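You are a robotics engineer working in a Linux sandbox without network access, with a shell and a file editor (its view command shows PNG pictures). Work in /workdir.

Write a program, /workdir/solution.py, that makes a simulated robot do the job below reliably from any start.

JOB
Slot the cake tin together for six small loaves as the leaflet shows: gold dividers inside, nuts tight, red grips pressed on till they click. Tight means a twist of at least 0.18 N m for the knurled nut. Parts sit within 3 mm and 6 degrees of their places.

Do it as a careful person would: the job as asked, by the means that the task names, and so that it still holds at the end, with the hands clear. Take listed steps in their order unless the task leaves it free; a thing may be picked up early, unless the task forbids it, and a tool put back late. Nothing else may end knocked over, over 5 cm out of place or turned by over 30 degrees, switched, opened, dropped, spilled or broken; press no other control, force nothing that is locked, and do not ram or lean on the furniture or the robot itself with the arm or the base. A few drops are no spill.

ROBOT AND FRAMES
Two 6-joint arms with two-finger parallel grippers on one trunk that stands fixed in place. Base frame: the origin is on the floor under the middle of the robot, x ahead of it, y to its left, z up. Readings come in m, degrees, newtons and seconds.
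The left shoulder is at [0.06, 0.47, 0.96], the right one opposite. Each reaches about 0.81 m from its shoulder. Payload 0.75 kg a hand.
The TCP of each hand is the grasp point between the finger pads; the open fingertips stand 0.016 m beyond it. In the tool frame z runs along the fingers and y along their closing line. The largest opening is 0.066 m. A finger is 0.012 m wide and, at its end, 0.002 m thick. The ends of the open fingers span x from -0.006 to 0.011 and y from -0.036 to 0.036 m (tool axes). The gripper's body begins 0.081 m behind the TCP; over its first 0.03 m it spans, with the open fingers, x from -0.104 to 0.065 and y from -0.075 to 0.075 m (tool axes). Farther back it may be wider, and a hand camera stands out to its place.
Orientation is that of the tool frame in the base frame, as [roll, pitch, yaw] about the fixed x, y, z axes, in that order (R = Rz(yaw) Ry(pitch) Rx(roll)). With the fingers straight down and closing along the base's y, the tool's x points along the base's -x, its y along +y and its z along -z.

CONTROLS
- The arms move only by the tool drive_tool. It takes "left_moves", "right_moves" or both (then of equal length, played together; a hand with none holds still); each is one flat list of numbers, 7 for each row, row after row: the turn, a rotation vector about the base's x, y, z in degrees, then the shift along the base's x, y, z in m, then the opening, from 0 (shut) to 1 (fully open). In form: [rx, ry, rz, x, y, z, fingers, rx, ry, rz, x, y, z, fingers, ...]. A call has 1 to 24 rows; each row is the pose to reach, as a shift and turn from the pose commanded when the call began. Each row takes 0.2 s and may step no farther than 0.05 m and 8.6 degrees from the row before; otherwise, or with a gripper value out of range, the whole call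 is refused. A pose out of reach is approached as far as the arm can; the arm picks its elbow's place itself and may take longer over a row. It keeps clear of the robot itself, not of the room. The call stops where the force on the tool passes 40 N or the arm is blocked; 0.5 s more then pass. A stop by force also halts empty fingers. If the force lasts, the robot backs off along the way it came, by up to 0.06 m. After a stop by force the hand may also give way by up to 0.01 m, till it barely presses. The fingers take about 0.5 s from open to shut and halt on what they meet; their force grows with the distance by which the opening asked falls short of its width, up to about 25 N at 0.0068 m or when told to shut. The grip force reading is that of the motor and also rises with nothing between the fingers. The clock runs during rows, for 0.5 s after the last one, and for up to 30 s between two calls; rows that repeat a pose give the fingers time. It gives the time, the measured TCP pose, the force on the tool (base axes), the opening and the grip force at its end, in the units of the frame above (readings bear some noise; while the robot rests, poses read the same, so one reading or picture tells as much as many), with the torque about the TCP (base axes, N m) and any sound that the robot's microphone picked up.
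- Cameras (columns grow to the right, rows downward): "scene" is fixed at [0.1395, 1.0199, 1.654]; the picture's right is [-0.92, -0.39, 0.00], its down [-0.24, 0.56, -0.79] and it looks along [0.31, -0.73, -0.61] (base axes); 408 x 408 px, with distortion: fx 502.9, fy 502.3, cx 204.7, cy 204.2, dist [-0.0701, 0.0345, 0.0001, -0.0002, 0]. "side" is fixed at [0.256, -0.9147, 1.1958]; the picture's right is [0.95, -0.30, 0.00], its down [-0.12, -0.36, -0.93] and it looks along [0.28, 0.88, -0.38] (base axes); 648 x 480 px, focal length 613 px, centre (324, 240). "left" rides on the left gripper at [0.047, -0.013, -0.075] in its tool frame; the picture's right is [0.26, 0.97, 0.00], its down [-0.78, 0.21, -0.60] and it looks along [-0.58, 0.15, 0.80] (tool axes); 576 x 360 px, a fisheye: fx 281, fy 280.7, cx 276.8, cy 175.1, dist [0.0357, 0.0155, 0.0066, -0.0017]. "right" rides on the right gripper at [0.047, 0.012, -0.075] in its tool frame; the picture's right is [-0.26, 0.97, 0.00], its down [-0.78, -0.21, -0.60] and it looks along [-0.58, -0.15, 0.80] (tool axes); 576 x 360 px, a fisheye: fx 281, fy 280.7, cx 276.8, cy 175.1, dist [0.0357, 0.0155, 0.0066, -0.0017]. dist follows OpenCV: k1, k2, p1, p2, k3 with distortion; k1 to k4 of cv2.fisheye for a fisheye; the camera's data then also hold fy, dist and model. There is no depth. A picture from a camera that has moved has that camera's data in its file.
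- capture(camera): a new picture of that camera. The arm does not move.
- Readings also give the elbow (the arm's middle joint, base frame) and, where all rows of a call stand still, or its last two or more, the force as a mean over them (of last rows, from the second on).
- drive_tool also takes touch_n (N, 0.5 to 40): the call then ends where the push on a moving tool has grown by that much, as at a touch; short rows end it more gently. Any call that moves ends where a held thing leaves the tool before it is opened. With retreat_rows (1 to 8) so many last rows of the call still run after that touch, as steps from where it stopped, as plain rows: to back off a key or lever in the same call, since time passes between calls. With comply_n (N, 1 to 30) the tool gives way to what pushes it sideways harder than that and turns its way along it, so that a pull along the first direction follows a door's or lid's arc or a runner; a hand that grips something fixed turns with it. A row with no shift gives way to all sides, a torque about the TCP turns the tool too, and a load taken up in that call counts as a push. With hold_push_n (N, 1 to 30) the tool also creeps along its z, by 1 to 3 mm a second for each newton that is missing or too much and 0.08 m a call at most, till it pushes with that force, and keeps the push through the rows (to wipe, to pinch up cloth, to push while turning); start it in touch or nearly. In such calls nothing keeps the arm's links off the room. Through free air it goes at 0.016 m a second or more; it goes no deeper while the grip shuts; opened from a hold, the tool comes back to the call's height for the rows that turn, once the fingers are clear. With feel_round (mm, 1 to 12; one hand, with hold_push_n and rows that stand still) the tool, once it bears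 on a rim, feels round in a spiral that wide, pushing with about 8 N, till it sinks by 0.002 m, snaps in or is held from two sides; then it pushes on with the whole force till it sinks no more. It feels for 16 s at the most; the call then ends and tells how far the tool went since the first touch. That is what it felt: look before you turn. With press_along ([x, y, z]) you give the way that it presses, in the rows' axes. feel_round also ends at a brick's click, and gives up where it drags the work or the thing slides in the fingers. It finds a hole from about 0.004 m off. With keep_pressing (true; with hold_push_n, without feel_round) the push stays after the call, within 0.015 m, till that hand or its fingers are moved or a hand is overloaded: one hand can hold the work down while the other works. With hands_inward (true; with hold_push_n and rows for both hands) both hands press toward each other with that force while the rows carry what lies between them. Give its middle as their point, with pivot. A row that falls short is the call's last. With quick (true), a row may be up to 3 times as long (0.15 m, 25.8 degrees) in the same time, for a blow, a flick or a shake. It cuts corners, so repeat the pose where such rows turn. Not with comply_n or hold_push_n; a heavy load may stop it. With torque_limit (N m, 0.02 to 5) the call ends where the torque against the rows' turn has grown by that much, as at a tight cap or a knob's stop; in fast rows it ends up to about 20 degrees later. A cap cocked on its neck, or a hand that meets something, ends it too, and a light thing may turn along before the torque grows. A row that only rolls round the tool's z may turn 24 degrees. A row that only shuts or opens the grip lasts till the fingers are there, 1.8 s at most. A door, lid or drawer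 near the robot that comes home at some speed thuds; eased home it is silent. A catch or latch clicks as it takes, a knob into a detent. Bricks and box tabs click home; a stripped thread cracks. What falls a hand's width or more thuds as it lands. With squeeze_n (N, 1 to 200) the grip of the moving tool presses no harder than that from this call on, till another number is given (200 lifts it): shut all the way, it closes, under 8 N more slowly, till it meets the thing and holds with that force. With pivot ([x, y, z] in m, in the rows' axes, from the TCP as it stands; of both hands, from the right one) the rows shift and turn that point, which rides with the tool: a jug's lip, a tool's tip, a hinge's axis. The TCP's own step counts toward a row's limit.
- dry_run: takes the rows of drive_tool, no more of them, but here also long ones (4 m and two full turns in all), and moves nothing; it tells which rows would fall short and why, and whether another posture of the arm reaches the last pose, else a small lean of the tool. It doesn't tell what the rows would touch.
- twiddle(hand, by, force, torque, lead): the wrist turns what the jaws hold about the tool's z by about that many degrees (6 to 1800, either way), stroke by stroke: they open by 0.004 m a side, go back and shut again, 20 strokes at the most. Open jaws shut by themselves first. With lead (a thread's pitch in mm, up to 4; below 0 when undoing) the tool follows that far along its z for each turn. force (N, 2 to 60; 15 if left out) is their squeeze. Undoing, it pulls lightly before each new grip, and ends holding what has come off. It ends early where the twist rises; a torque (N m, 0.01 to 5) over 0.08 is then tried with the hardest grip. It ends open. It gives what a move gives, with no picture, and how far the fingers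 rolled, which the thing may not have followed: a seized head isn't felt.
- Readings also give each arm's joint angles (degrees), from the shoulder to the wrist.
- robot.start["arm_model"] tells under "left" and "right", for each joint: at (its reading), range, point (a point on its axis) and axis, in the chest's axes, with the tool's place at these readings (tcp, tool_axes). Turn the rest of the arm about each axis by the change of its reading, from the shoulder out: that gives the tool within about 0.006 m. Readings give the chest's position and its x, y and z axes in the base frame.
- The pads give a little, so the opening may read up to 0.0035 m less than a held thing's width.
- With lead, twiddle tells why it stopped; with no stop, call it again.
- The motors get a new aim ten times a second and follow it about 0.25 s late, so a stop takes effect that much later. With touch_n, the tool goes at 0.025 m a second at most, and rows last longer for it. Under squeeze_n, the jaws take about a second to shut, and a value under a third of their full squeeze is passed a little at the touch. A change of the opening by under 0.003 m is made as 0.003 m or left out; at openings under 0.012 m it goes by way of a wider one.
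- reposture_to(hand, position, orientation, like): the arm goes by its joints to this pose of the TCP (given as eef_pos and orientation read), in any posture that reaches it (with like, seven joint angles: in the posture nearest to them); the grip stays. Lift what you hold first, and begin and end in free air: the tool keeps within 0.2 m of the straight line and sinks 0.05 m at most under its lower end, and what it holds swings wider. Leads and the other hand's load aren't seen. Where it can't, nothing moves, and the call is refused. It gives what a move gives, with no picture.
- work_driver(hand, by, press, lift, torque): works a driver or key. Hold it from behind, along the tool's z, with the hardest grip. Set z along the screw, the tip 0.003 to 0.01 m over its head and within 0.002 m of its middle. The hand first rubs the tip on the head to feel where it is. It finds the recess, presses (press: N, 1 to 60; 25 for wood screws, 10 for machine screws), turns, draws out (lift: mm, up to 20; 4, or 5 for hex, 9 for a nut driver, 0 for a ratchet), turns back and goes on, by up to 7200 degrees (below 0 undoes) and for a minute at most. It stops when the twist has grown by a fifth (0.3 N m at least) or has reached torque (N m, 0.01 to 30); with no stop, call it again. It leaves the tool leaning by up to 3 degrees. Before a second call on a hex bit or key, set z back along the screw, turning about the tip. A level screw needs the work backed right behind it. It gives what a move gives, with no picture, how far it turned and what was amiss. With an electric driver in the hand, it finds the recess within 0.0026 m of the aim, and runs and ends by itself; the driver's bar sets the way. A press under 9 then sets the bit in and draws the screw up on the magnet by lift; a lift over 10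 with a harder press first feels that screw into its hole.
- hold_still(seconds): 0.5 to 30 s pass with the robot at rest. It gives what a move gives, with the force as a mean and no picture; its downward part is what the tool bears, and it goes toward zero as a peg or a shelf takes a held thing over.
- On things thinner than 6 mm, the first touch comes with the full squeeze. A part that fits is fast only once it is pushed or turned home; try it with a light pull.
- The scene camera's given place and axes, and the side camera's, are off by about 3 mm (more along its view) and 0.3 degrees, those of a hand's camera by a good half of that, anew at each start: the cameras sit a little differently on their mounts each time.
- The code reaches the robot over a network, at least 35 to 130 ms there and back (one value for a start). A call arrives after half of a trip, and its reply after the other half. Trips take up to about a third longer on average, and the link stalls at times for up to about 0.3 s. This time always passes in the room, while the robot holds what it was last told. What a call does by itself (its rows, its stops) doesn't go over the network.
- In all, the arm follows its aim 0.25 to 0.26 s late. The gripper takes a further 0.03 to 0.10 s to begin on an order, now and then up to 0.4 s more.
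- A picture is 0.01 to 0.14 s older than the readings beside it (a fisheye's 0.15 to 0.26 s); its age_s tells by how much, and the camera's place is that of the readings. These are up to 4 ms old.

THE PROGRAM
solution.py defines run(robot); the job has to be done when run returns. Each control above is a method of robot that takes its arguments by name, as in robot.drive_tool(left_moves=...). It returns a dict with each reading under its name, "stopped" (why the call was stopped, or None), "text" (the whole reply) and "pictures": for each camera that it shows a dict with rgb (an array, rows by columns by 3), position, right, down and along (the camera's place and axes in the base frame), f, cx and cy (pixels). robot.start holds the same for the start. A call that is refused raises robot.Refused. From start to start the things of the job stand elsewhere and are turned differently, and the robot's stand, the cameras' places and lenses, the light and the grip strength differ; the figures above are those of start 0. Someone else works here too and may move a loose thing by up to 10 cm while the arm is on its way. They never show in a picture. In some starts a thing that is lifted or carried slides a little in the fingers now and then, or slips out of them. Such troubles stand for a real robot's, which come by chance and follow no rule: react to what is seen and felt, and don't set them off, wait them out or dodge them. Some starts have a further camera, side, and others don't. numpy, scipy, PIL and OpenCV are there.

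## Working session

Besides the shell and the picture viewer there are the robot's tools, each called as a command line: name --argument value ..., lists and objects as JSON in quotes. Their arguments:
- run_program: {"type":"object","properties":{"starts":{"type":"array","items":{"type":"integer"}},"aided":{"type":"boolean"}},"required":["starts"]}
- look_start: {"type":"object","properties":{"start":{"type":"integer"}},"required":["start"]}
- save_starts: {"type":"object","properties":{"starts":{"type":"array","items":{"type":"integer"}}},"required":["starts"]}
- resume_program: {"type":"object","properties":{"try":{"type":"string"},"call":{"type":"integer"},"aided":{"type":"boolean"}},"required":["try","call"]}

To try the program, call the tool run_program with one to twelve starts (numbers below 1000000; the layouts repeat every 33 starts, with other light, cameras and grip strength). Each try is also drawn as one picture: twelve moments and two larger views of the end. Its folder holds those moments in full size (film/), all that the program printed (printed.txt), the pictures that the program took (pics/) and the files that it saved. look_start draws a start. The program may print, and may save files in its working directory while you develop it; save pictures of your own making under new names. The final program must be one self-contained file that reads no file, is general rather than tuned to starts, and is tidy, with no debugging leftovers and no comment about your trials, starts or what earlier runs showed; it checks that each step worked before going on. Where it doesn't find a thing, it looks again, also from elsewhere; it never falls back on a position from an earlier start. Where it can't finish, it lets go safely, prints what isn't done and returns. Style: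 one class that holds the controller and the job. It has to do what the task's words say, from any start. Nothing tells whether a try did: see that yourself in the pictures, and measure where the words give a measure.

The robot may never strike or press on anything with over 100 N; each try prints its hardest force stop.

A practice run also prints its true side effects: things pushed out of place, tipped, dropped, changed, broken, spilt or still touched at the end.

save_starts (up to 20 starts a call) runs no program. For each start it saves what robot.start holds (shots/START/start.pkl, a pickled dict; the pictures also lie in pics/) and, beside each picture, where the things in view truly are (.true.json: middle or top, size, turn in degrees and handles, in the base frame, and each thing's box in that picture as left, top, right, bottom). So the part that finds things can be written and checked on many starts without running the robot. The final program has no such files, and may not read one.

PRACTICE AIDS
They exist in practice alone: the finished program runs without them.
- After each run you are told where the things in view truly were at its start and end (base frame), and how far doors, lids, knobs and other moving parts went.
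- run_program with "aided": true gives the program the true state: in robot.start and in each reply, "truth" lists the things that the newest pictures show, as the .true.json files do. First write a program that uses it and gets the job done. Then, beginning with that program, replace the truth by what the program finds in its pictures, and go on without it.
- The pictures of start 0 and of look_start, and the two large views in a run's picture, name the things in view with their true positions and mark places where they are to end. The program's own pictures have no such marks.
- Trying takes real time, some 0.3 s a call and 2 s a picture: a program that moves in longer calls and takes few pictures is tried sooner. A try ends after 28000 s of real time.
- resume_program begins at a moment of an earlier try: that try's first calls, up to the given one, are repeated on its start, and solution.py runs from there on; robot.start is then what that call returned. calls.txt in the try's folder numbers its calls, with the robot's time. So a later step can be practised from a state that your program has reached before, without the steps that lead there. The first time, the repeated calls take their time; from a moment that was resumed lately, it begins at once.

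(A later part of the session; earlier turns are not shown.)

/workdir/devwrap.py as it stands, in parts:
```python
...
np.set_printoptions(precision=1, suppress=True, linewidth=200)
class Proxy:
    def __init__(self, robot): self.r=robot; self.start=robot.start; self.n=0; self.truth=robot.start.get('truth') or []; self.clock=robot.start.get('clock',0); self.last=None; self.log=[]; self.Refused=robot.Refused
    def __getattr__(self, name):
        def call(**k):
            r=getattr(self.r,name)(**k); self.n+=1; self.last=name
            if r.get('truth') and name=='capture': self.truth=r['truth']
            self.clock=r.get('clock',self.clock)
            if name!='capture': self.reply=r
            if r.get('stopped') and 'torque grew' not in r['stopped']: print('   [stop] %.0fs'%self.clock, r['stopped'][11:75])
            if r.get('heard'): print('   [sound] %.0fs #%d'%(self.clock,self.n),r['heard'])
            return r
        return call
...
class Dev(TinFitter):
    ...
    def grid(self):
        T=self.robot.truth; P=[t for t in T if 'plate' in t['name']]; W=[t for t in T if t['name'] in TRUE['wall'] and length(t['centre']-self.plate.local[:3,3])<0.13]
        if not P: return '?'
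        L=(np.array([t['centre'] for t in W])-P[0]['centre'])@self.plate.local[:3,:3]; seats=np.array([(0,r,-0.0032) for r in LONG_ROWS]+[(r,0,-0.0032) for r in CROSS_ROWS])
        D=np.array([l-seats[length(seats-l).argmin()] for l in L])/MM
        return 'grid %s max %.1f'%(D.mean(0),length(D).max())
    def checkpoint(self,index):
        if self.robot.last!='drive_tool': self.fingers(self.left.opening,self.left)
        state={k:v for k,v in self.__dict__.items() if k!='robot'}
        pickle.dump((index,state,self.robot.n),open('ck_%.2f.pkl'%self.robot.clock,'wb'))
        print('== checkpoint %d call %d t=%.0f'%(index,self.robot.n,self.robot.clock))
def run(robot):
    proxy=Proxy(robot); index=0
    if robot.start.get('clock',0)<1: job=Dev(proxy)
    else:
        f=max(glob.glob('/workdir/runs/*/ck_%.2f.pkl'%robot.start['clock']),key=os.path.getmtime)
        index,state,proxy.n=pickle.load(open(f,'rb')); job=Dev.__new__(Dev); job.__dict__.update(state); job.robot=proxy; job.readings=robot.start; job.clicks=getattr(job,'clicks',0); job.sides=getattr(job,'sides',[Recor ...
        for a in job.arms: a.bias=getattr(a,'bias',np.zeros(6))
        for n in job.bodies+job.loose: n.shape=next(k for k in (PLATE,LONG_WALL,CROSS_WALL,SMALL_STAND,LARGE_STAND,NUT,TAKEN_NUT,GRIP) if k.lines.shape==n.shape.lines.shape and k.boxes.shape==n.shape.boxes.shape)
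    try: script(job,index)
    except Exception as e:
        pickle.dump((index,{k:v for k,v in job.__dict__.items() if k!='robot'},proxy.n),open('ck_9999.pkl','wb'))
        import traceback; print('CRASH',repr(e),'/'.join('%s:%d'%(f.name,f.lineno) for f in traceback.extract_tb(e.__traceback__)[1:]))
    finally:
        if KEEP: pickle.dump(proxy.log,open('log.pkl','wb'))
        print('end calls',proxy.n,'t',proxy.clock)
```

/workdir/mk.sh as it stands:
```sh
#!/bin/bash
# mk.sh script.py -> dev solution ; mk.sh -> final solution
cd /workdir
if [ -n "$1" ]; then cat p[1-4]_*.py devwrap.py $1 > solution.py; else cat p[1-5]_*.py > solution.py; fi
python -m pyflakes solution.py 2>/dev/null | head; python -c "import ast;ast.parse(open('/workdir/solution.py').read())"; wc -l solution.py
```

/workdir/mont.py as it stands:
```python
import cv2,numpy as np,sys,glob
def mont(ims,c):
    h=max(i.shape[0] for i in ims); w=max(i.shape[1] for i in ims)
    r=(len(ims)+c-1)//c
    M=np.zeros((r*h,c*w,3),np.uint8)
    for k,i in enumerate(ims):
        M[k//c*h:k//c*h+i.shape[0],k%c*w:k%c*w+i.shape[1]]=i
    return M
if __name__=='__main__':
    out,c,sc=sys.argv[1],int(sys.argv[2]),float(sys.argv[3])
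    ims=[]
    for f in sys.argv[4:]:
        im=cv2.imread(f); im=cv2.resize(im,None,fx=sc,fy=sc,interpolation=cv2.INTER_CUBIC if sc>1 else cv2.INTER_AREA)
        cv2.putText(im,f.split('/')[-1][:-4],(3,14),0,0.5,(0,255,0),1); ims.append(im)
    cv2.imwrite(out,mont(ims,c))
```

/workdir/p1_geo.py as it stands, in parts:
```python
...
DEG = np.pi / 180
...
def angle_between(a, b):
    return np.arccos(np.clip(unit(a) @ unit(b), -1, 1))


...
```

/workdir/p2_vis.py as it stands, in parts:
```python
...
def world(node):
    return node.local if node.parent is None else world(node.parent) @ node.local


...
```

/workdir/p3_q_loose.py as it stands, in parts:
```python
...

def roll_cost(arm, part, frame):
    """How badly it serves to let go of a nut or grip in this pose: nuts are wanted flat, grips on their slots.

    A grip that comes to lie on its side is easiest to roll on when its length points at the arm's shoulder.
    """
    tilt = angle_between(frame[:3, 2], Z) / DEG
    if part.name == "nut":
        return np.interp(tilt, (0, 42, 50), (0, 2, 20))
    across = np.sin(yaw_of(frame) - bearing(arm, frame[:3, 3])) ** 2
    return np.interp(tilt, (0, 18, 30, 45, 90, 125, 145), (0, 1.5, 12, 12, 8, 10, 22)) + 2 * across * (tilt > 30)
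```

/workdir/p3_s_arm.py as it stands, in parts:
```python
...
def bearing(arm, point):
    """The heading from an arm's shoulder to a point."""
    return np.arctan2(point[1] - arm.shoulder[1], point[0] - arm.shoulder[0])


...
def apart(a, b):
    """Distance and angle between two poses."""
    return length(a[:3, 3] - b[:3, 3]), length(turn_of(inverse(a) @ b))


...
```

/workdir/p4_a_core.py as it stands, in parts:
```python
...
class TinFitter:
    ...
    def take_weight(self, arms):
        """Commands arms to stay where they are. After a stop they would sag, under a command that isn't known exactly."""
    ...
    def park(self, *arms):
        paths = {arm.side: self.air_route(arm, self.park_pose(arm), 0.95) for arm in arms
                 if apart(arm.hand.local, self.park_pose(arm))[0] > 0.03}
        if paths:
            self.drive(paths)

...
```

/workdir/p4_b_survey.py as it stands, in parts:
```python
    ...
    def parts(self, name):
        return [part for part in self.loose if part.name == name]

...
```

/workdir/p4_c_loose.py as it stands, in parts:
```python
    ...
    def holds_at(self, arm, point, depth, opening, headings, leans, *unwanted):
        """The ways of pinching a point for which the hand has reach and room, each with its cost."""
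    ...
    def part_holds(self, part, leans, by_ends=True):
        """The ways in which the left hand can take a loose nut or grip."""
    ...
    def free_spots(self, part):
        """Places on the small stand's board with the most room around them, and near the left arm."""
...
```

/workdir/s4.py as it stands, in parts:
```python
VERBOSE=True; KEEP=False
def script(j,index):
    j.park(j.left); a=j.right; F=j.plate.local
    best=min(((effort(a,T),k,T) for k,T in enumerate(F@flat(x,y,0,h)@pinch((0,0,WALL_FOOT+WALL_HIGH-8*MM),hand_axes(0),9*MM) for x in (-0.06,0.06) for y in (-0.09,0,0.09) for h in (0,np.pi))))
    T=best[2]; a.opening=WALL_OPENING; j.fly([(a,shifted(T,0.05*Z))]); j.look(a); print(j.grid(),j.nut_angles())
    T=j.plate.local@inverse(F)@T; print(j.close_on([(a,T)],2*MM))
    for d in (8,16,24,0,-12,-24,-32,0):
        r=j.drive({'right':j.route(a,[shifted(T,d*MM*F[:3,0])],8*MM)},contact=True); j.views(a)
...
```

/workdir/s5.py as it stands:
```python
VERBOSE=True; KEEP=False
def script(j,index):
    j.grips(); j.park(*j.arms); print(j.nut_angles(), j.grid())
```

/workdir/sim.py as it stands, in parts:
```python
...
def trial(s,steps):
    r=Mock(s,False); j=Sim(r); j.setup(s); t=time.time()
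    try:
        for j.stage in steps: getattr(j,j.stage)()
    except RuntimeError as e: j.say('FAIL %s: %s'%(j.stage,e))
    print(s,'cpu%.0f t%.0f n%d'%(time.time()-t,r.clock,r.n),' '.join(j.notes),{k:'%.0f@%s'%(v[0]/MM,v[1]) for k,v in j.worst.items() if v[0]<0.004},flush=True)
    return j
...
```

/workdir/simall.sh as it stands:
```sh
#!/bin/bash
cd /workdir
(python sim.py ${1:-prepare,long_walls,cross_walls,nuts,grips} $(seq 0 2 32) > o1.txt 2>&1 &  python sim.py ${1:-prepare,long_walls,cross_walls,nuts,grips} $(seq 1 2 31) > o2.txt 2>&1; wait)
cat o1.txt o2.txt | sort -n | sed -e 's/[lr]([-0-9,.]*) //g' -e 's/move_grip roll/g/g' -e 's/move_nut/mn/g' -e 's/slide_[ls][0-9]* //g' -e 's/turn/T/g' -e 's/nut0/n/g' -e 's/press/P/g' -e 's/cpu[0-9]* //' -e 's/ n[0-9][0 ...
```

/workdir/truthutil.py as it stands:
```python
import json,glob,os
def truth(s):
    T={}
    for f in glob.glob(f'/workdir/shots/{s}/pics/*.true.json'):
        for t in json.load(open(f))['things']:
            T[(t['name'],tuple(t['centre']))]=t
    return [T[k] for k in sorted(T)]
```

```bash
cd /workdir && cat > t13.py <<'E'
import sys; S=int(sys.argv[1]); sys.argv=['x']
exec(open('/workdir/sim.py').read().split("if __name__")[0])
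j=trial(S,'prepare,long_walls,cross_walls,nuts,grips'.split(','))
g=j.parts('grip')[0]; F=world(g); print(F, 'bearing',bearing(j.left,F[:3,3])/DEG)
leans=range(-36,49,6)
H=j.part_holds(g,leans)
def show(t,P):
    for h in sorted({round(h.heading/DEG) for h in P}): L=[x for x in P if round(x.heading/DEG)==h]; print(t,h,L[0].lean,'%.1f'%L[0].cost,L[-1].lean,'%.1f'%L[-1].cost)
show('hold',H)
for spot in j.free_spots(g)[:2]:
    show('put %s'%spot,j.holds_at(j.left,spot+0.011*Z,H[0].depth,H[0].opening,bearing(j.left,spot)+np.arange(-90,91,45)*DEG,leans,g))
E
python t13.py 6 | tail -n +2;python t13.py 24 | tail -n +2
```

```text
[[ 0.861  0.    -0.508  0.425]
 [-0.508  0.    -0.861  0.255]
 [ 0.     1.     0.     0.756]
 [ 0.     0.     0.     1.   ]] bearing -30.53151367905563
hold 59 -36 1.7 18 1.5
hold 239 -12 1.5 48 1.9
put [0.4   0.225 0.748] -126 -6 1.3 48 2.3
put [0.4   0.225 0.748] -81 -12 1.5 48 1.6
put [0.4   0.225 0.748] -36 -6 1.4 18 1.5
put [0.4   0.225 0.748] 9 -6 1.5 48 1.8
put [0.4   0.225 0.748] 54 -36 1.5 18 1.5
put [0.425 0.225 0.748] -124 -12 1.4 48 1.9
put [0.425 0.225 0.748] -79 -6 1.2 48 1.5
put [0.425 0.225 0.748] -34 -6 1.4 18 1.3
put [0.425 0.225 0.748] 11 -6 1.2 30 1.9
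put [0.425 0.225 0.748] 56 -36 1.5 18 2.0
[[ 0.945  0.    -0.327  0.45 ]
 [-0.327  0.    -0.945  0.335]
 [ 0.     1.     0.     0.756]
 [ 0.     0.     0.     1.   ]] bearing -19.08897099222534
hold 71 -36 2.2 24 1.7
hold 251 -6 1.2 42 1.8
put [0.45  0.305 0.748] -113 -6 1.7 48 1.8
put [0.45  0.305 0.748] -68 -6 0.9 48 1.5
put [0.45  0.305 0.748] -23 -6 0.8 18 1.4
put [0.45  0.305 0.748] 22 -36 1.9 24 2.1
put [0.45  0.305 0.748] 67 -30 1.5 12 1.4
put [0.425 0.305 0.748] -114 -6 1.7 48 1.7
put [0.425 0.305 0.748] -69 -6 1.0 48 1.6
put [0.425 0.305 0.748] -24 -12 0.9 18 1.7
put [0.425 0.305 0.748] 21 -30 1.3 6 0.9
put [0.425 0.305 0.748] 66 -36 1.6 12 1.5
```

```bash
cd /workdir && python - <<'E'
s=open('p3_q_loose.py').read()
s=s[:s.index("def roll_cost")]+'''def roll_cost(arm, part, frame):
    """How badly it serves to let go of a nut or grip in this pose: nuts are wanted flat, grips on their slots.

    A grip that stays on its side should at least be turned, best with its slot to the arm's right.
    """
    tilt = angle_between(frame[:3, 2], Z) / DEG
    if part.name == "nut":
        return np.interp(tilt, (0, 42, 50), (0, 2, 20))
    slot = np.arctan2(-frame[1, 2], -frame[0, 2]) - bearing(arm, frame[:3, 3])
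    awkward = 1 + np.sin(slot) + 3 * (apart(frame, world(part))[1] < 30 * DEG)
    return np.interp(tilt, (0, 18, 30, 45, 90, 125, 145), (0, 1.5, 12, 12, 8, 10, 22)) + awkward * (tilt > 30)
'''
open('p3_q_loose.py','w').write(s)
E
./simall.sh | sed -e 's/T[0-9]*\/[0-9]*n* //g' -e 's/n\.[0-9] //g' -e 's/ {}//' | tr '\n' ';'
```

```text
0 t856 mn g91 P(32,0.2) g6 P(32,0.3);1 t807 g6 P(8,0.4) g6 P(32,0.3);2 t804 g12 P(8,0.3) g6 P(32,0.3);3 t832 g6 P(32,0.7) g90 g6 P(0,0.0);4 t759 mn g18 P(32,0.4) g6 P(0,0.0);5 t842 mn g6 P(8,0.3) g6 g0 P(32,0.3);6 t841 mn g6 P(0,0.0) g90 g6 P(24,0.4);7 t804 mn g6 P(16,0.3) g2 P(32,0.3);8 t858 mn mn P(32,0.5) g12 P(32,0.3);9 t790 mn P(24,0.1) g6 P(32,0.3);10 t814 mn g12 P(8,0.0) g6 P(24,0.4);11 t770 mn mn g7 P(0,0.0) g12 P(16,0.5);12 t854 mn g90 g6 P(16,0.3) g96 g6 P(32,0.3);13 t946 g90 mn P(32,0.4) g6 P(32,0.4);14 t760 mn P(8,0.2) g6 P(32,0.4);15 t809 P(16,0.2) g6 g0 P(32,0.3);16 t814 mn g90 P(8,0.0) g6 P(24,0.4);17 t819 mn g18 P(32,0.7) g14 P(0,0.0);18 t781 mn g12 P(32,0.3) g6 P(32,0.2);19 t859 mn g6 P(16,0.7) g6 P(32,0.8);20 t827 mn g18 P(16,0.2) g6 P(32,0.3);21 t827 g6 P(0,0.0) g90 g6 P(24,0.5);22 t892 mn g18 P(16,0.4) g90 g6 P(32,0.5);23 t837 mn mn g12 P(16,0.3) g12 P(32,0.3);24 t793 mn g90 g12 P(0,0.0) g12 P(16,0.4);25 t854 mn g92 g6 P(0,0.0) g90 g6 P(24,0.4);26 t774 mn g90 g12 P(0,0.0) g12 P(24,0.4);27 t837 mn g10 P(32,0.3) g6 P(32,0.3);28 t865 g90 g6 P(32,0.6) g6 P(32,0.3);29 t897 mn g18 P(8,0.3) g90 g6 g0 P(32,0.3);30 t808 mn g12 P(32,0.4) g90 g6 P(16,0.8);31 t789 mn g6 P(16,0.6) g3 g0 P(32,0.4);32 t862 mn mn g90 g12 P(32,0.7) g6 P(0,0.0);
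```

```bash
cd /workdir && ./mk.sh s5.py
```

```text
2390 solution.py
```

resume_program --try "031_start0" --call 957 --aided true

```text
start 0: the program ran to its end; ended at 1581 s after 143 calls; force stops 0; side effects: none; picture: runs/035_start0/film.png
truly, at the start (base frame, m): tin floor plate middle [0.54, -0.076, 0.782], turned -91.0 degrees; side wall middle [0.565, 0.23, 0.783], turned -90.0 degrees; side wall middle [0.675, 0.23, 0.783], turned -90.0 degrees; middle divider middle [0.62, 0.23, 0.783], turned -90.0 degrees; end wall middle [0.532, -0.271, 0.783], turned -1.0 degrees; end wall middle [0.529, -0.391, 0.783], turned -1.0 degrees; cross divider middle [0.531, -0.331, 0.783], turned -1.0 degrees; cross divider middle [0.528, -0.451, 0.783], turned -1.0 degrees; knurled nut middle [0.488, 0.23, 0.755], turned 71.0 degrees; knurled nut middle [0.477, 0.395, 0.747], turned 113.0 degrees; knurled nut middle [0.425, 0.197, 0.755], turned -90.0 degrees; knurled nut middle [0.438, 0.09, 0.754], turned -119.0 degrees; tin grip middle [0.372, 0.348, 0.752], turned -99.0 degrees; tin grip middle [0.493, 0.175, 0.759], turned -90.0 degrees; small wall stand middle [0.545, 0.23, 0.754], turned -90.0 degrees
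truly, at the end (base frame, m): tin floor plate middle [0.45, -0.069, 0.782], turned 142.0 degrees; side wall middle [0.505, 0.003, 0.779], turned 142.0 degrees; side wall middle [0.395, -0.139, 0.779], turned 142.0 degrees; middle divider middle [0.45, -0.069, 0.779], turned 142.0 degrees; end wall middle [0.379, -0.013, 0.779], turned -128.0 degrees; end wall middle [0.521, -0.124, 0.779], turned -128.0 degrees; cross divider middle [0.426, -0.05, 0.779], turned -128.0 degrees; cross divider middle [0.474, -0.087, 0.779], turned -128.0 degrees; knurled nut middle [0.588, -0.052, 0.821], turned 43.0 degrees; knurled nut middle [0.433, 0.069, 0.821], turned 114.0 degrees; knurled nut middle [0.467, -0.207, 0.821], turned -178.0 degrees; knurled nut middle [0.312, -0.086, 0.821], turned 111.0 degrees; tin grip middle [0.505, 0.003, 0.812], turned -37.0 degrees; tin grip middle [0.395, -0.138, 0.812], turned -37.0 degrees; large wall stand middle [0.53, -0.389, 0.754], turned -90.0 degrees; small wall stand middle [0.514, 0.236, 0.754], turned -90.0 degrees
1411s #973  held [ 1.1  0.2 -0.2] y-0.1 t2 | plate [ 1.1  0.2 -0. ] y-0.5 t0 | pad [ 0.8 -0.5  3.8  0.   2.4  0.3]
1414s #977  held [ 1.1  0.  -0.2] y-0.6 t1 | plate [ 1.2  0.2 -0. ] y-0.5 t0 | pad [ 0.9 -0.2  3.5  0.1  2.6  0.6]
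1424s #988   lower left 1.9 [1.7 0.3] Fz 7.6
   [sound] 1429s #993 snap
1430s #994  press True steps 5 sank 1.6 lean 35
1433s #998  seat err 2.5 [ 0.7 -1.9 -0.1 -0.4 -0.1  0.9] true [ 1.7 -0.3 -1. ] y0.2 t2 | plate [ 0.8  0.6 -0. ] y0.4 t0
1460s #1020 turned [447.4 -74.7] -40 off [3.4 6.3] 1.8 [ 0.7  0.6 -0. ] y0.1 t0 ['261@821', '333@821', '329@821', '40@821']
1460s #1020 move grip [372.2 430.1 748. ] [1.2 2.1 0. ] y0.4 t90
1483s #1033   lower left -0.3 [-0.4  0.6] Fz 1.3
1487s #1037  moved True [(array([433.1, 252. , 755.9]), '[ 0.1  1.  -0.1] y-0.1 t90')]
1487s #1037 move grip [433.1 252.  755.9] [ 0.1  1.  -0.1] y-0.1 t90
1518s #1052   lower left -0.4 [ 0.1 -0.4] Fz 5.7
1523s #1056  moved True []
1551s #1072  held [ 1.9  0.8 -0.4] y-0.5 t0 | plate [ 1.   0.7 -0. ] y0.1 t0 | pad [ 8.4 -0.4 -5.2 -0.2 -0.3 -0. ]
1558s #1080  held [1.1 1.4 0.3] y-0.5 t1 | plate [ 1.1  0.9 -0. ] y0.0 t0 | pad [ 9.  -0.6 -6.9 -0.4 -0.2 -0.3]
1567s #1090   lower left 1.3 [-0.  -0.6] Fz 6.3
   [sound] 1571s #1094 snap
1572s #1095  press True steps 4 sank 0.8 lean 31
1575s #1099  seat err 1.7 [-1.2  0.5 -0.4  0.4  0.9  0.3] true [ 1.3  0.9 -1.3] y-0.7 t0 | plate [ 1.5  0.9 -0. ] y-0.0 t0
['261@821', '332@821', '329@821', '40@821'] grid [-0.4  0.5  0.2] max 1.2
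end calls 1100 t 1580.5
```

View /workdir/runs/035_start0/film.png

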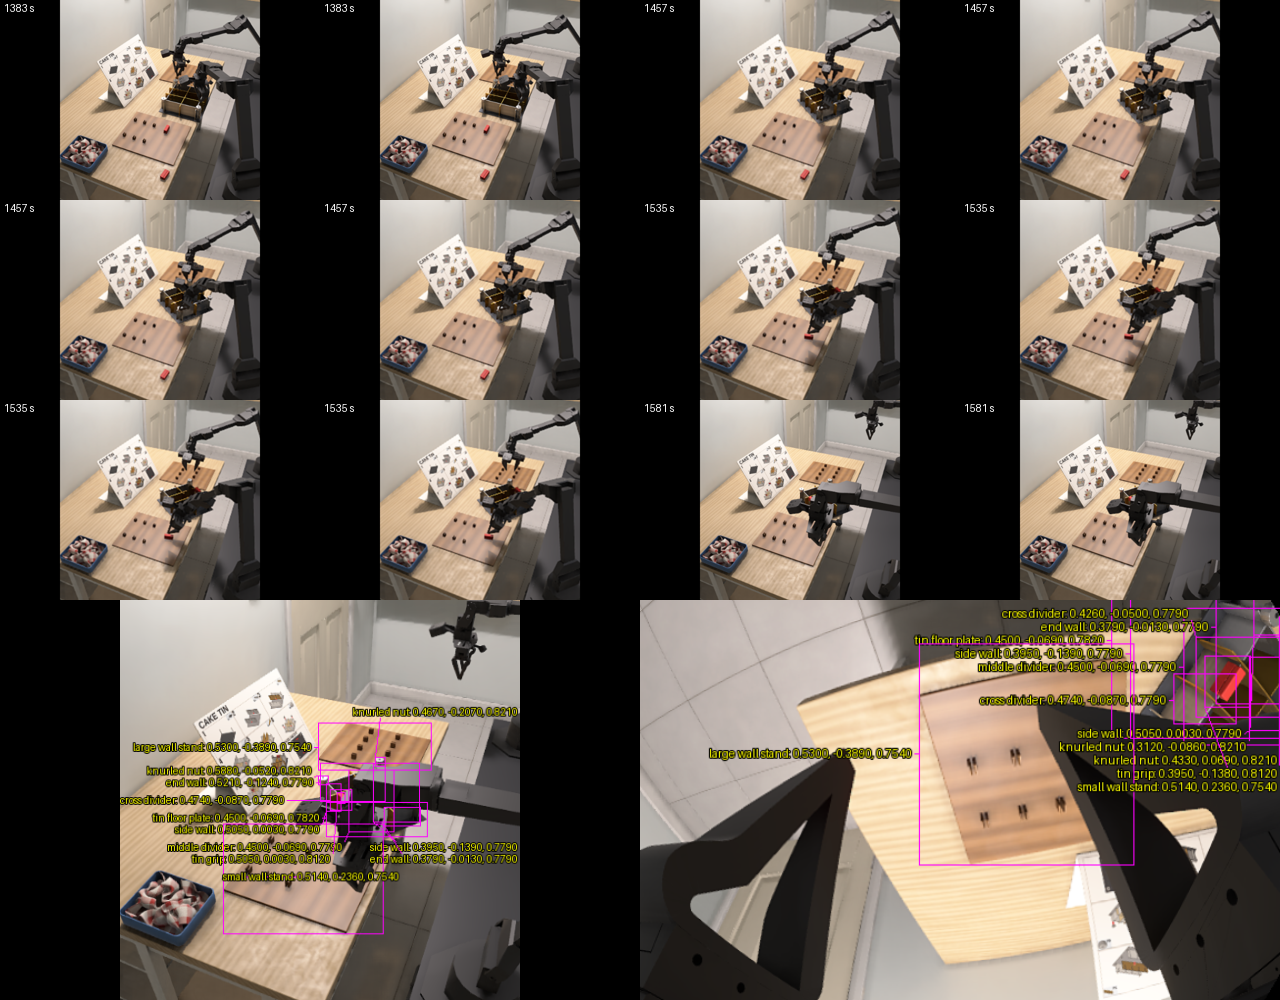

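```bash
cd /workdir && python - <<'E'
s=open('devwrap.py').read()
s=s.replace("class Proxy:","""_print=print; _log=open('log.txt','w')
def print(*a): _print(*a,file=_log,flush=True)
def shout(*a): print(*a); _print(*a)
class Proxy:""")
s=s.replace("import traceback; print('CRASH',repr(e),","import traceback; shout('CRASH %.0fs'%proxy.clock,repr(e)[:150],")
open('devwrap.py','w').write(s)
open('s6.py','w').write('''VERBOSE=True; KEEP=False
def script(j,index):
    if index==0: j.take_weight(j.arms)
    for k,step in enumerate((j.prepare,j.long_walls,j.cross_walls,j.nuts,j.grips)):
        if k>=index: step(); j.checkpoint(k+1); print(j.grid())
    j.park(*j.arms); shout('DONE',j.grid())
''')
E
./mk.sh s6.py
```

```text
2396 solution.py
```

run_program --starts '[1,3,7,12,13,29]' --aided true

```text
start 1: the program ran to its end; ended at 84 s after 39 calls; force stops 0; side effects: none; picture: runs/036_start1/film.png
truly, at the start (base frame, m): tin floor plate middle [0.519, -0.034, 0.782], turned -93.0 degrees; side wall middle [0.569, 0.276, 0.783], turned -91.0 degrees; side wall middle [0.679, 0.273, 0.783], turned -91.0 degrees; middle divider middle [0.624, 0.275, 0.783], turned -91.0 degrees; end wall middle [0.558, -0.236, 0.783], turned -4.0 degrees; end wall middle [0.549, -0.356, 0.783], turned -4.0 degrees; cross divider middle [0.553, -0.296, 0.783], turned -4.0 degrees; cross divider middle [0.544, -0.416, 0.783], turned -4.0 degrees; knurled nut middle [0.411, 0.349, 0.755], turned 5.0 degrees; knurled nut middle [0.48, 0.387, 0.755], turned 102.0 degrees; knurled nut middle [0.398, 0.245, 0.755], turned -80.0 degrees; knurled nut middle [0.437, 0.16, 0.755], turned -148.0 degrees; tin grip middle [0.433, 0.445, 0.748], turned -1.0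 degrees; tin grip middle [0.507, 0.251, 0.756], turned -25.0 degrees; small wall stand middle [0.549, 0.276, 0.754], turned -91.0 degrees
truly, at the end (base frame, m): tin floor plate middle [0.519, -0.034, 0.782], turned -93.0 degrees; side wall middle [0.569, 0.276, 0.783], turned -91.0 degrees; side wall middle [0.679, 0.273, 0.783], turned -91.0 degrees; middle divider middle [0.624, 0.275, 0.783], turned -91.0 degrees; end wall middle [0.558, -0.236, 0.783], turned -4.0 degrees; end wall middle [0.549, -0.356, 0.783], turned -4.0 degrees; cross divider middle [0.553, -0.296, 0.783], turned -4.0 degrees; cross divider middle [0.544, -0.416, 0.783], turned -4.0 degrees; knurled nut middle [0.411, 0.349, 0.755], turned 5.0 degrees; knurled nut middle [0.48, 0.387, 0.755], turned 102.0 degrees; knurled nut middle [0.398, 0.245, 0.755], turned -80.0 degrees; knurled nut middle [0.437, 0.16, 0.755], turned -148.0 degrees; tin grip middle [0.433, 0.445, 0.748], turned -1.0 degrees; tin grip middle [0.507, 0.251, 0.756], turned -25.0 degrees; large wall stand middle [0.551, -0.326, 0.754], turned -94.0 degrees; cake tin leaflet middle [0.854, -0.076, 0.873], turned -91.0 degrees
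CRASH 82s RuntimeError("can't get hold of a wall") script:2395/prepare:2262/make_room:1864/slide_stand:2352/slide_stand:1901/pinch_wall:1897

start 3: the program ran to its end; ended at 78 s after 37 calls; force stops 0; side effects: none; picture: runs/036_start3/film.png
truly, at the start (base frame, m): tin floor plate middle [0.476, -0.025, 0.782], turned -87.0 degrees; side wall middle [0.515, 0.28, 0.783], turned -90.0 degrees; side wall middle [0.625, 0.28, 0.783], turned -90.0 degrees; middle divider middle [0.57, 0.28, 0.783], turned -90.0 degrees; end wall middle [0.505, -0.223, 0.783], turned -1.0 degrees; end wall middle [0.504, -0.343, 0.783], turned -1.0 degrees; cross divider middle [0.505, -0.283, 0.783], turned -1.0 degrees; cross divider middle [0.503, -0.403, 0.783], turned -1.0 degrees; knurled nut middle [0.518, 0.478, 0.747], turned 177.0 degrees; knurled nut middle [0.366, 0.464, 0.747], turned 74.0 degrees; knurled nut middle [0.375, 0.247, 0.755], turned -90.0 degrees; knurled nut middle [0.414, 0.154, 0.755], turned -114.0 degrees; tin grip middle [0.402, 0.405, 0.756], turned -54.0 degrees; tin grip middle [0.454, 0.206, 0.756], turned -32.0 degrees; small wall stand middle [0.495, 0.28, 0.754], turned -90.0 degrees
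truly, at the end (base frame, m): tin floor plate middle [0.476, -0.025, 0.782], turned -87.0 degrees; side wall middle [0.515, 0.28, 0.783], turned -90.0 degrees; side wall middle [0.625, 0.28, 0.783], turned -90.0 degrees; middle divider middle [0.57, 0.28, 0.783], turned -90.0 degrees; end wall middle [0.505, -0.223, 0.783], turned -1.0 degrees; end wall middle [0.504, -0.343, 0.783], turned -1.0 degrees; cross divider middle [0.505, -0.283, 0.783], turned -1.0 degrees; cross divider middle [0.503, -0.403, 0.783], turned -1.0 degrees; knurled nut middle [0.518, 0.478, 0.747], turned 177.0 degrees; knurled nut middle [0.366, 0.464, 0.747], turned 74.0 degrees; knurled nut middle [0.375, 0.247, 0.755], turned -90.0 degrees; knurled nut middle [0.414, 0.154, 0.755], turned -114.0 degrees; tin grip middle [0.402, 0.405, 0.756], turned -54.0 degrees; tin grip middle [0.454, 0.206, 0.756], turned -32.0 degrees; large wall stand middle [0.504, -0.313, 0.754], turned -91.0 degrees; small wall stand middle [0.495, 0.28, 0.754], turned -90.0 degrees
CRASH 77s RuntimeError("can't get hold of a wall") script:2395/prepare:2262/make_room:1864/slide_stand:2352/slide_stand:1901/pinch_wall:1897

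start 7: the program ran to its end; ended at 95 s after 57 calls; force stops 0; side effects: none; picture: runs/036_start7/film.png
truly, at the start (base frame, m): tin floor plate middle [0.441, -0.068, 0.782], turned 7.0 degrees; side wall middle [0.515, 0.23, 0.783], turned -90.0 degrees; side wall middle [0.625, 0.23, 0.783], turned -90.0 degrees; middle divider middle [0.57, 0.23, 0.783], turned -90.0 degrees; end wall middle [0.487, -0.283, 0.783], turned -4.0 degrees; end wall middle [0.478, -0.402, 0.783], turned -4.0 degrees; cross divider middle [0.482, -0.343, 0.783], turned -4.0 degrees; cross divider middle [0.474, -0.462, 0.783], turned -4.0 degrees; knurled nut middle [0.326, 0.314, 0.752], turned 159.0 degrees; knurled nut middle [0.501, 0.403, 0.747], turned 85.0 degrees; knurled nut middle [0.392, 0.189, 0.755], turned -95.0 degrees; knurled nut middle [0.456, 0.126, 0.755], turned 3.0 degrees; tin grip middle [0.345, 0.377, 0.752], turned 2.0 degrees; tin grip middle [0.429, 0.184, 0.756], turned -90.0 degrees; small wall stand middle [0.495, 0.23, 0.754], turned -90.0 degrees
truly, at the end (base frame, m): tin floor plate middle [0.38, -0.084, 0.782], turned -48.0 degrees; side wall middle [0.515, 0.23, 0.783], turned -90.0 degrees; side wall middle [0.625, 0.23, 0.783], turned -90.0 degrees; middle divider middle [0.57, 0.23, 0.783], turned -90.0 degrees; end wall middle [0.484, -0.315, 0.783], turned -4.0 degrees; end wall middle [0.476, -0.437, 0.783], turned -4.0 degrees; cross divider middle [0.48, -0.375, 0.783], turned -4.0 degrees; cross divider middle [0.472, -0.495, 0.783], turned -4.0 degrees; knurled nut middle [0.326, 0.314, 0.752], turned 159.0 degrees; knurled nut middle [0.501, 0.403, 0.747], turned 85.0 degrees; knurled nut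 middle [0.392, 0.189, 0.755], turned -95.0 degrees; knurled nut middle [0.456, 0.126, 0.755], turned 3.0 degrees; tin grip middle [0.345, 0.377, 0.752], turned 2.0 degrees; tin grip middle [0.429, 0.184, 0.756], turned -90.0 degrees; large wall stand middle [0.478, -0.405, 0.754], turned -94.0 degrees; small wall stand middle [0.495, 0.23, 0.754], turned -90.0 degrees
CRASH 95s ValueError('operands could not be broadcast together with shapes (0,) (3,) ') script:2395/grid:2368

start 12: the program ran to its end; ended at 40 s after 22 calls; force stops 0; side effects: none; picture: runs/036_start12/film.png
truly, at the start (base frame, m): tin floor plate middle [0.523, -0.067, 0.782], turned 177.0 degrees; side wall middle [0.515, 0.23, 0.783], turned -90.0 degrees; side wall middle [0.625, 0.23, 0.783], turned -90.0 degrees; middle divider middle [0.57, 0.23, 0.783], turned -90.0 degrees; end wall middle [0.496, -0.276, 0.783], turned -3.0 degrees; end wall middle [0.489, -0.396, 0.783], turned -3.0 degrees; cross divider middle [0.492, -0.336, 0.783], turned -3.0 degrees; cross divider middle [0.486, -0.456, 0.783], turned -3.0 degrees; knurled nut middle [0.329, 0.308, 0.753], turned -64.0 degrees; knurled nut middle [0.396, 0.382, 0.747], turned 129.0 degrees; knurled nut middle [0.351, 0.191, 0.755], turned 167.0 degrees; knurled nut middle [0.411, 0.154, 0.755], turned -5.0 degrees; tin grip middle [0.535, 0.387, 0.751], turned 177.0 degrees; tin grip middle [0.464, 0.159, 0.756], turned 16.0 degrees; small wall stand middle [0.495, 0.23, 0.754], turned -90.0 degrees
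truly, at the end (base frame, m): tin floor plate middle [0.523, -0.067, 0.782], turned 177.0 degrees; side wall middle [0.515, 0.23, 0.783], turned -90.0 degrees; side wall middle [0.625, 0.23, 0.783], turned -90.0 degrees; middle divider middle [0.57, 0.23, 0.783], turned -90.0 degrees; end wall middle [0.496, -0.276, 0.783], turned -3.0 degrees; end wall middle [0.489, -0.396, 0.783], turned -3.0 degrees; cross divider middle [0.492, -0.336, 0.783], turned -3.0 degrees; cross divider middle [0.486, -0.456, 0.783], turned -3.0 degrees; knurled nut middle [0.329, 0.308, 0.753], turned -64.0 degrees; knurled nut middle [0.396, 0.382, 0.747], turned 129.0 degrees; knurled nut middle [0.351, 0.191, 0.755], turned 167.0 degrees; knurled nut middle [0.411, 0.154, 0.755], turned -5.0 degrees; tin grip middle [0.535, 0.387, 0.751], turned 177.0 degrees; tin grip middle [0.464, 0.159, 0.756], turned 16.0 degrees; small wall stand middle [0.495, 0.23, 0.754], turned -90.0 degrees; large wall stand middle [0.491, -0.366, 0.754], turned -93.0 degrees
CRASH 39s RuntimeError("can't make out the pegs") script:2395/prepare:2260/survey:1479

start 13: the program ran to its end; ended at 131 s after 89 calls; force stops 0; side effects: none; picture: runs/036_start13/film.png
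truly, at the start (base frame, m): tin floor plate middle [0.584, -0.109, 0.782], turned -92.0 degrees; side wall middle [0.615, 0.18, 0.783], turned -90.0 degrees; side wall middle [0.725, 0.18, 0.783], turned -90.0 degrees; middle divider middle [0.67, 0.18, 0.783], turned -90.0 degrees; end wall middle [0.593, -0.327, 0.783], turned -4.0 degrees; end wall middle [0.585, -0.446, 0.783], turned -4.0 degrees; cross divider middle [0.589, -0.386, 0.783], turned -4.0 degrees; cross divider middle [0.581, -0.506, 0.783], turned -4.0 degrees; knurled nut middle [0.451, 0.283, 0.755], turned -177.0 degrees; knurled nut middle [0.553, 0.247, 0.755], turned -115.0 degrees; knurled nut middle [0.45, 0.111, 0.755], turned -3.0 degrees; knurled nut middle [0.507, 0.052, 0.755], turned -119.0 degrees; tin grip middle [0.48, 0.345, 0.748], turned 62.0 degrees; tin grip middle [0.543, 0.125, 0.759], turned -90.0 degrees; large wall stand middle [0.587, -0.416, 0.754], turned -94.0 degrees; small wall stand middle [0.595, 0.18, 0.754], turned -90.0 degrees
truly, at the end (base frame, m): tin floor plate middle [0.445, -0.132, 0.782], turned -50.0 degrees; side wall middle [0.615, 0.18, 0.783], turned -90.0 degrees; side wall middle [0.725, 0.18, 0.783], turned -90.0 degrees; middle divider middle [0.67, 0.18, 0.783], turned -90.0 degrees; end wall middle [0.592, -0.377, 0.783], turned -4.0 degrees; end wall middle [0.582, -0.498, 0.783], turned -4.0 degrees; cross divider middle [0.587, -0.436, 0.783], turned -4.0 degrees; cross divider middle [0.578, -0.556, 0.783], turned -4.0 degrees; knurled nut middle [0.451, 0.283, 0.755], turned -177.0 degrees; knurled nut middle [0.553, 0.247, 0.755], turned -115.0 degrees; knurled nut middle [0.45, 0.111, 0.755], turned -3.0 degrees; knurled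 nut middle [0.507, 0.052, 0.755], turned -119.0 degrees; tin grip middle [0.491, 0.223, 0.756], turned 151.0 degrees; tin grip middle [0.543, 0.125, 0.759], turned -90.0 degrees; small wall stand middle [0.595, 0.18, 0.754], turned -90.0 degrees; large wall stand middle [0.585, -0.467, 0.754], turned -94.0 degrees
CRASH 131s ValueError('operands could not be broadcast together with shapes (0,) (3,) ') script:2395/grid:2368

start 29: the program ran to its end; ended at 150 s after 96 calls; force stops 0; side effects: none; picture: runs/036_start29/film.png
truly, at the start (base frame, m): tin floor plate middle [0.554, 0.008, 0.782], turned -89.0 degrees; side wall middle [0.565, 0.28, 0.783], turned -90.0 degrees; side wall middle [0.675, 0.28, 0.783], turned -90.0 degrees; middle divider middle [0.62, 0.28, 0.783], turned -90.0 degrees; end wall middle [0.521, -0.218, 0.783], turned -1.0 degrees; end wall middle [0.519, -0.338, 0.783], turned -1.0 degrees; cross divider middle [0.52, -0.278, 0.783], turned -1.0 degrees; cross divider middle [0.518, -0.398, 0.783], turned -1.0 degrees; knurled nut middle [0.464, 0.375, 0.755], turned 0.0 degrees; knurled nut middle [0.467, 0.483, 0.747], turned -72.0 degrees; knurled nut middle [0.495, 0.244, 0.755], turned -82.0 degrees; knurled nut middle [0.374, 0.163, 0.752], turned -48.0 degrees; tin grip middle [0.593, 0.357, 0.756], turned -97.0 degrees; tin grip middle [0.478, 0.208, 0.756], turned 1.0 degrees; small wall stand middle [0.545, 0.28, 0.754], turned -90.0 degrees; large wall stand middle [0.519, -0.308, 0.754], turned -91.0 degrees
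truly, at the end (base frame, m): tin floor plate middle [0.396, -0.032, 0.782], turned -46.0 degrees; side wall middle [0.565, 0.28, 0.783], turned -90.0 degrees; side wall middle [0.675, 0.28, 0.783], turned -90.0 degrees; middle divider middle [0.62, 0.28, 0.783], turned -90.0 degrees; end wall middle [0.522, -0.26, 0.783], turned -1.0 degrees; end wall middle [0.52, -0.381, 0.783], turned -1.0 degrees; cross divider middle [0.521, -0.32, 0.783], turned -1.0 degrees; cross divider middle [0.519, -0.44, 0.783], turned -1.0 degrees; knurled nut middle [0.464, 0.375, 0.755], turned 0.0 degrees; knurled nut middle [0.467, 0.483, 0.747], turned -72.0 degrees; knurled nut middle [0.495, 0.244, 0.755], turned -82.0 degrees; knurled nut middle [0.415, 0.265, 0.755], turned -77.0 degrees; tin grip middle [0.593, 0.357, 0.756], turned -97.0 degrees; tin grip middle [0.478, 0.208, 0.756], turned 1.0 degrees; large wall stand middle [0.521, -0.35, 0.754], turned -91.0 degrees; small wall stand middle [0.545, 0.28, 0.754], turned -90.0 degrees
CRASH 150s ValueError('operands could not be broadcast together with shapes (0,) (3,) ') script:2395/grid:2368
```

```bash
cd /workdir && sed -i "s/        if not P: return '?'/        if not P or not W: return '?'/" devwrap.py; for s in 1 3 7 12 13 29; do echo "--- $s"; cut -c1-220 runs/036_start$s/log.txt; done
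```

```text
--- 1
   look 21 r 0.28 n257 strain 3.1 - - - - 38 38 21 27 27 23
   look 26 r 0.28 n260 strain 0.8 - - - - 22 42 35 20 22 30
   look 31 r 0.27 n261 strain 1.2 - - - - 22 32 35 23 20 27
   look 36 r 0.26 n258 strain 0.9 - - - - 22 29 36 23 18 25
CRASH 82s RuntimeError("can't get hold of a wall") script:2395/prepare:2262/make_room:1864/slide_stand:2352/slide_stand:1901/pinch_wall:1897
end calls 39 t 82.3
--- 3
   look 19 r 0.16 n256 strain 1.0 - - - - 2 11 33 11 10 8
   look 24 r 0.15 n258 strain 1.1 - - - - 8 3 12 30 7 9
   look 29 r 0.16 n256 strain 0.5 - - - - 8 2 13 30 11 11
   look 34 r 0.16 n255 strain 0.6 - - - - 9 2 13 32 9 10
CRASH 77s RuntimeError("can't get hold of a wall") script:2395/prepare:2262/make_room:1864/slide_stand:2352/slide_stand:1901/pinch_wall:1897
end calls 37 t 76.7
--- 7
  67s #34 slid large stand [ -2.4 -32.   -0. ] got [ -2.  -32.2] 0.5 [ 2.4 -0.1  0.1] y0.2 t3
  93s #56 turned [385.  -84.1] -50 off [-2.7 -1. ] 2.4 [ 2.3 -1.  -0. ] y0.4 t0 ['-', '-', '-', '-']
== checkpoint 1 call 57 t=95
CRASH 95s ValueError('operands could not be broadcast together with shapes (0,) (3,) ') script:2395/grid:2368
end calls 57 t 95.1
--- 12
CRASH 39s RuntimeError("can't make out the pegs") script:2395/prepare:2260/survey:1479
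end calls 22 t 39.0
--- 13
  40s #16 move grip [482.3 346.1 747.9] [ 2.3  1.1 -0.1] y-0.2 t90
  62s #30   lower left -0.7 [-0.5 -1. ] Fz 6.5
  66s #34  moved True [(array([493.9, 223.4, 755.8]), '[ 2.9  0.4 -0.2] y-0.5 t90')]
  86s #49 slid large stand [ -2.7 -39.9  -0. ] got [ -3.1 -49.8] -0.6 [0.5 0.7 0.1] y-0.5 t3
 129s #88 turned [ 447.1 -132.8] 130 off [0.2 0.6] -0.4 [ 2.3 -0.2  0. ] y-0.4 t0 ['-', '-', '-', '-']
== checkpoint 1 call 89 t=131
CRASH 131s ValueError('operands could not be broadcast together with shapes (0,) (3,) ') script:2395/grid:2368
end calls 89 t 130.6
--- 29
  48s #20 move nut [376.1 164.3 752. ] [2.1 1.3 0. ] y48.1 t21
  70s #35   lower left 0.7 [-0.6  1. ] Fz 2.9
  74s #39  moved True [(array([416.7, 265.5, 754.7]), '[ 1.7  0.5 -0.3] y77.0 t0')]
  94s #53 slid large stand [ -0.8 -40.   -0. ] got [  1.3 -41.8] 0.0 [0.8 0.1 0. ] y-0.2 t0
 148s #95 turned [397.5 -33. ] 135 off [1.  0.2] -1.6 [ 2.5 -0.8  0. ] y-0.6 t0 ['-', '-', '-', '-']
== checkpoint 1 call 96 t=150
CRASH 150s ValueError('operands could not be broadcast together with shapes (0,) (3,) ') script:2395/grid:2368
end calls 96 t 149.9
```

```bash
cd /workdir && cat rv.py lp.py; ls runs/036_start1/pics | tail -8; python lp.py 036_start1 6 3
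```

```text
import pickle,sys,glob,json,os
exec(''.join(open(f).read() for f in sorted(glob.glob('/workdir/p[1-4]_*.py'))))
from mont import mont
from truthutil import truth
_d=open('/workdir/dev.py').read(); exec(_d[_d.index('def draw'):])
np.set_printoptions(precision=4,suppress=True,linewidth=200)
def job_of(run,k=-1):
    fs=sorted(glob.glob(f'/workdir/runs/{run}/ck_*.pkl'),key=lambda f:float(f.split('ck_')[1][:-4]))
    index,state,n=pickle.load(open(fs[k],'rb')); j=TinFitter.__new__(TinFitter); j.__dict__.update(state); return j
def shot_of(run,name):
    s=json.load(open(f'/workdir/runs/{run}/pics/{name}.json')); s['rgb']=cv2.imread(f'/workdir/runs/{run}/pics/{name}.png')[...,::-1].copy(); return s
def view_of(j,run,name):
    s=shot_of(run,name); j.robot=Record(capture=lambda camera:dict(pictures={camera:s})); return j.hand_view(j.left if 'left' in name else j.right)
def last_pics(run,n=2): return sorted((os.path.basename(f)[:-4] for f in glob.glob(f'/workdir/runs/{run}/pics/*.png')),key=lambda s:int(s.split('_')[0]))[-n:]
import sys,glob,os,cv2,numpy as np
run,n=sys.argv[1],int(sys.argv[2]); cols=int(sys.argv[3]) if len(sys.argv)>3 else 3; skip=int(sys.argv[4]) if len(sys.argv)>4 else 0
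F=sorted(glob.glob(f'/workdir/runs/{run}/pics/*.png'),key=lambda s:int(os.path.basename(s).split('_')[0])); F=F[len(F)-n-skip:len(F)-skip]
I=[]
for f in F:
    im=cv2.imread(f); s=min(480/im.shape[1],300/im.shape[0]); im=cv2.resize(im,None,fx=s,fy=s,interpolation=cv2.INTER_AREA); c=np.zeros((300,480,3),np.uint8); c[:im.shape[0],:im.shape[1]]=im
    cv2.putText(c,os.path.basename(f)[:-4],(4,16),0,0.55,(0,255,255),2); I.append(c)
while len(I)%cols: I.append(I[0]*0)
cv2.imwrite('/workdir/v/a.png',np.vstack([np.hstack(I[i:i+cols]) for i in range(0,len(I),cols)]))
043_right.json
043_right.png
044_right.json
044_right.png
045_scene.json
045_scene.png
046_side.json
046_side.png
```

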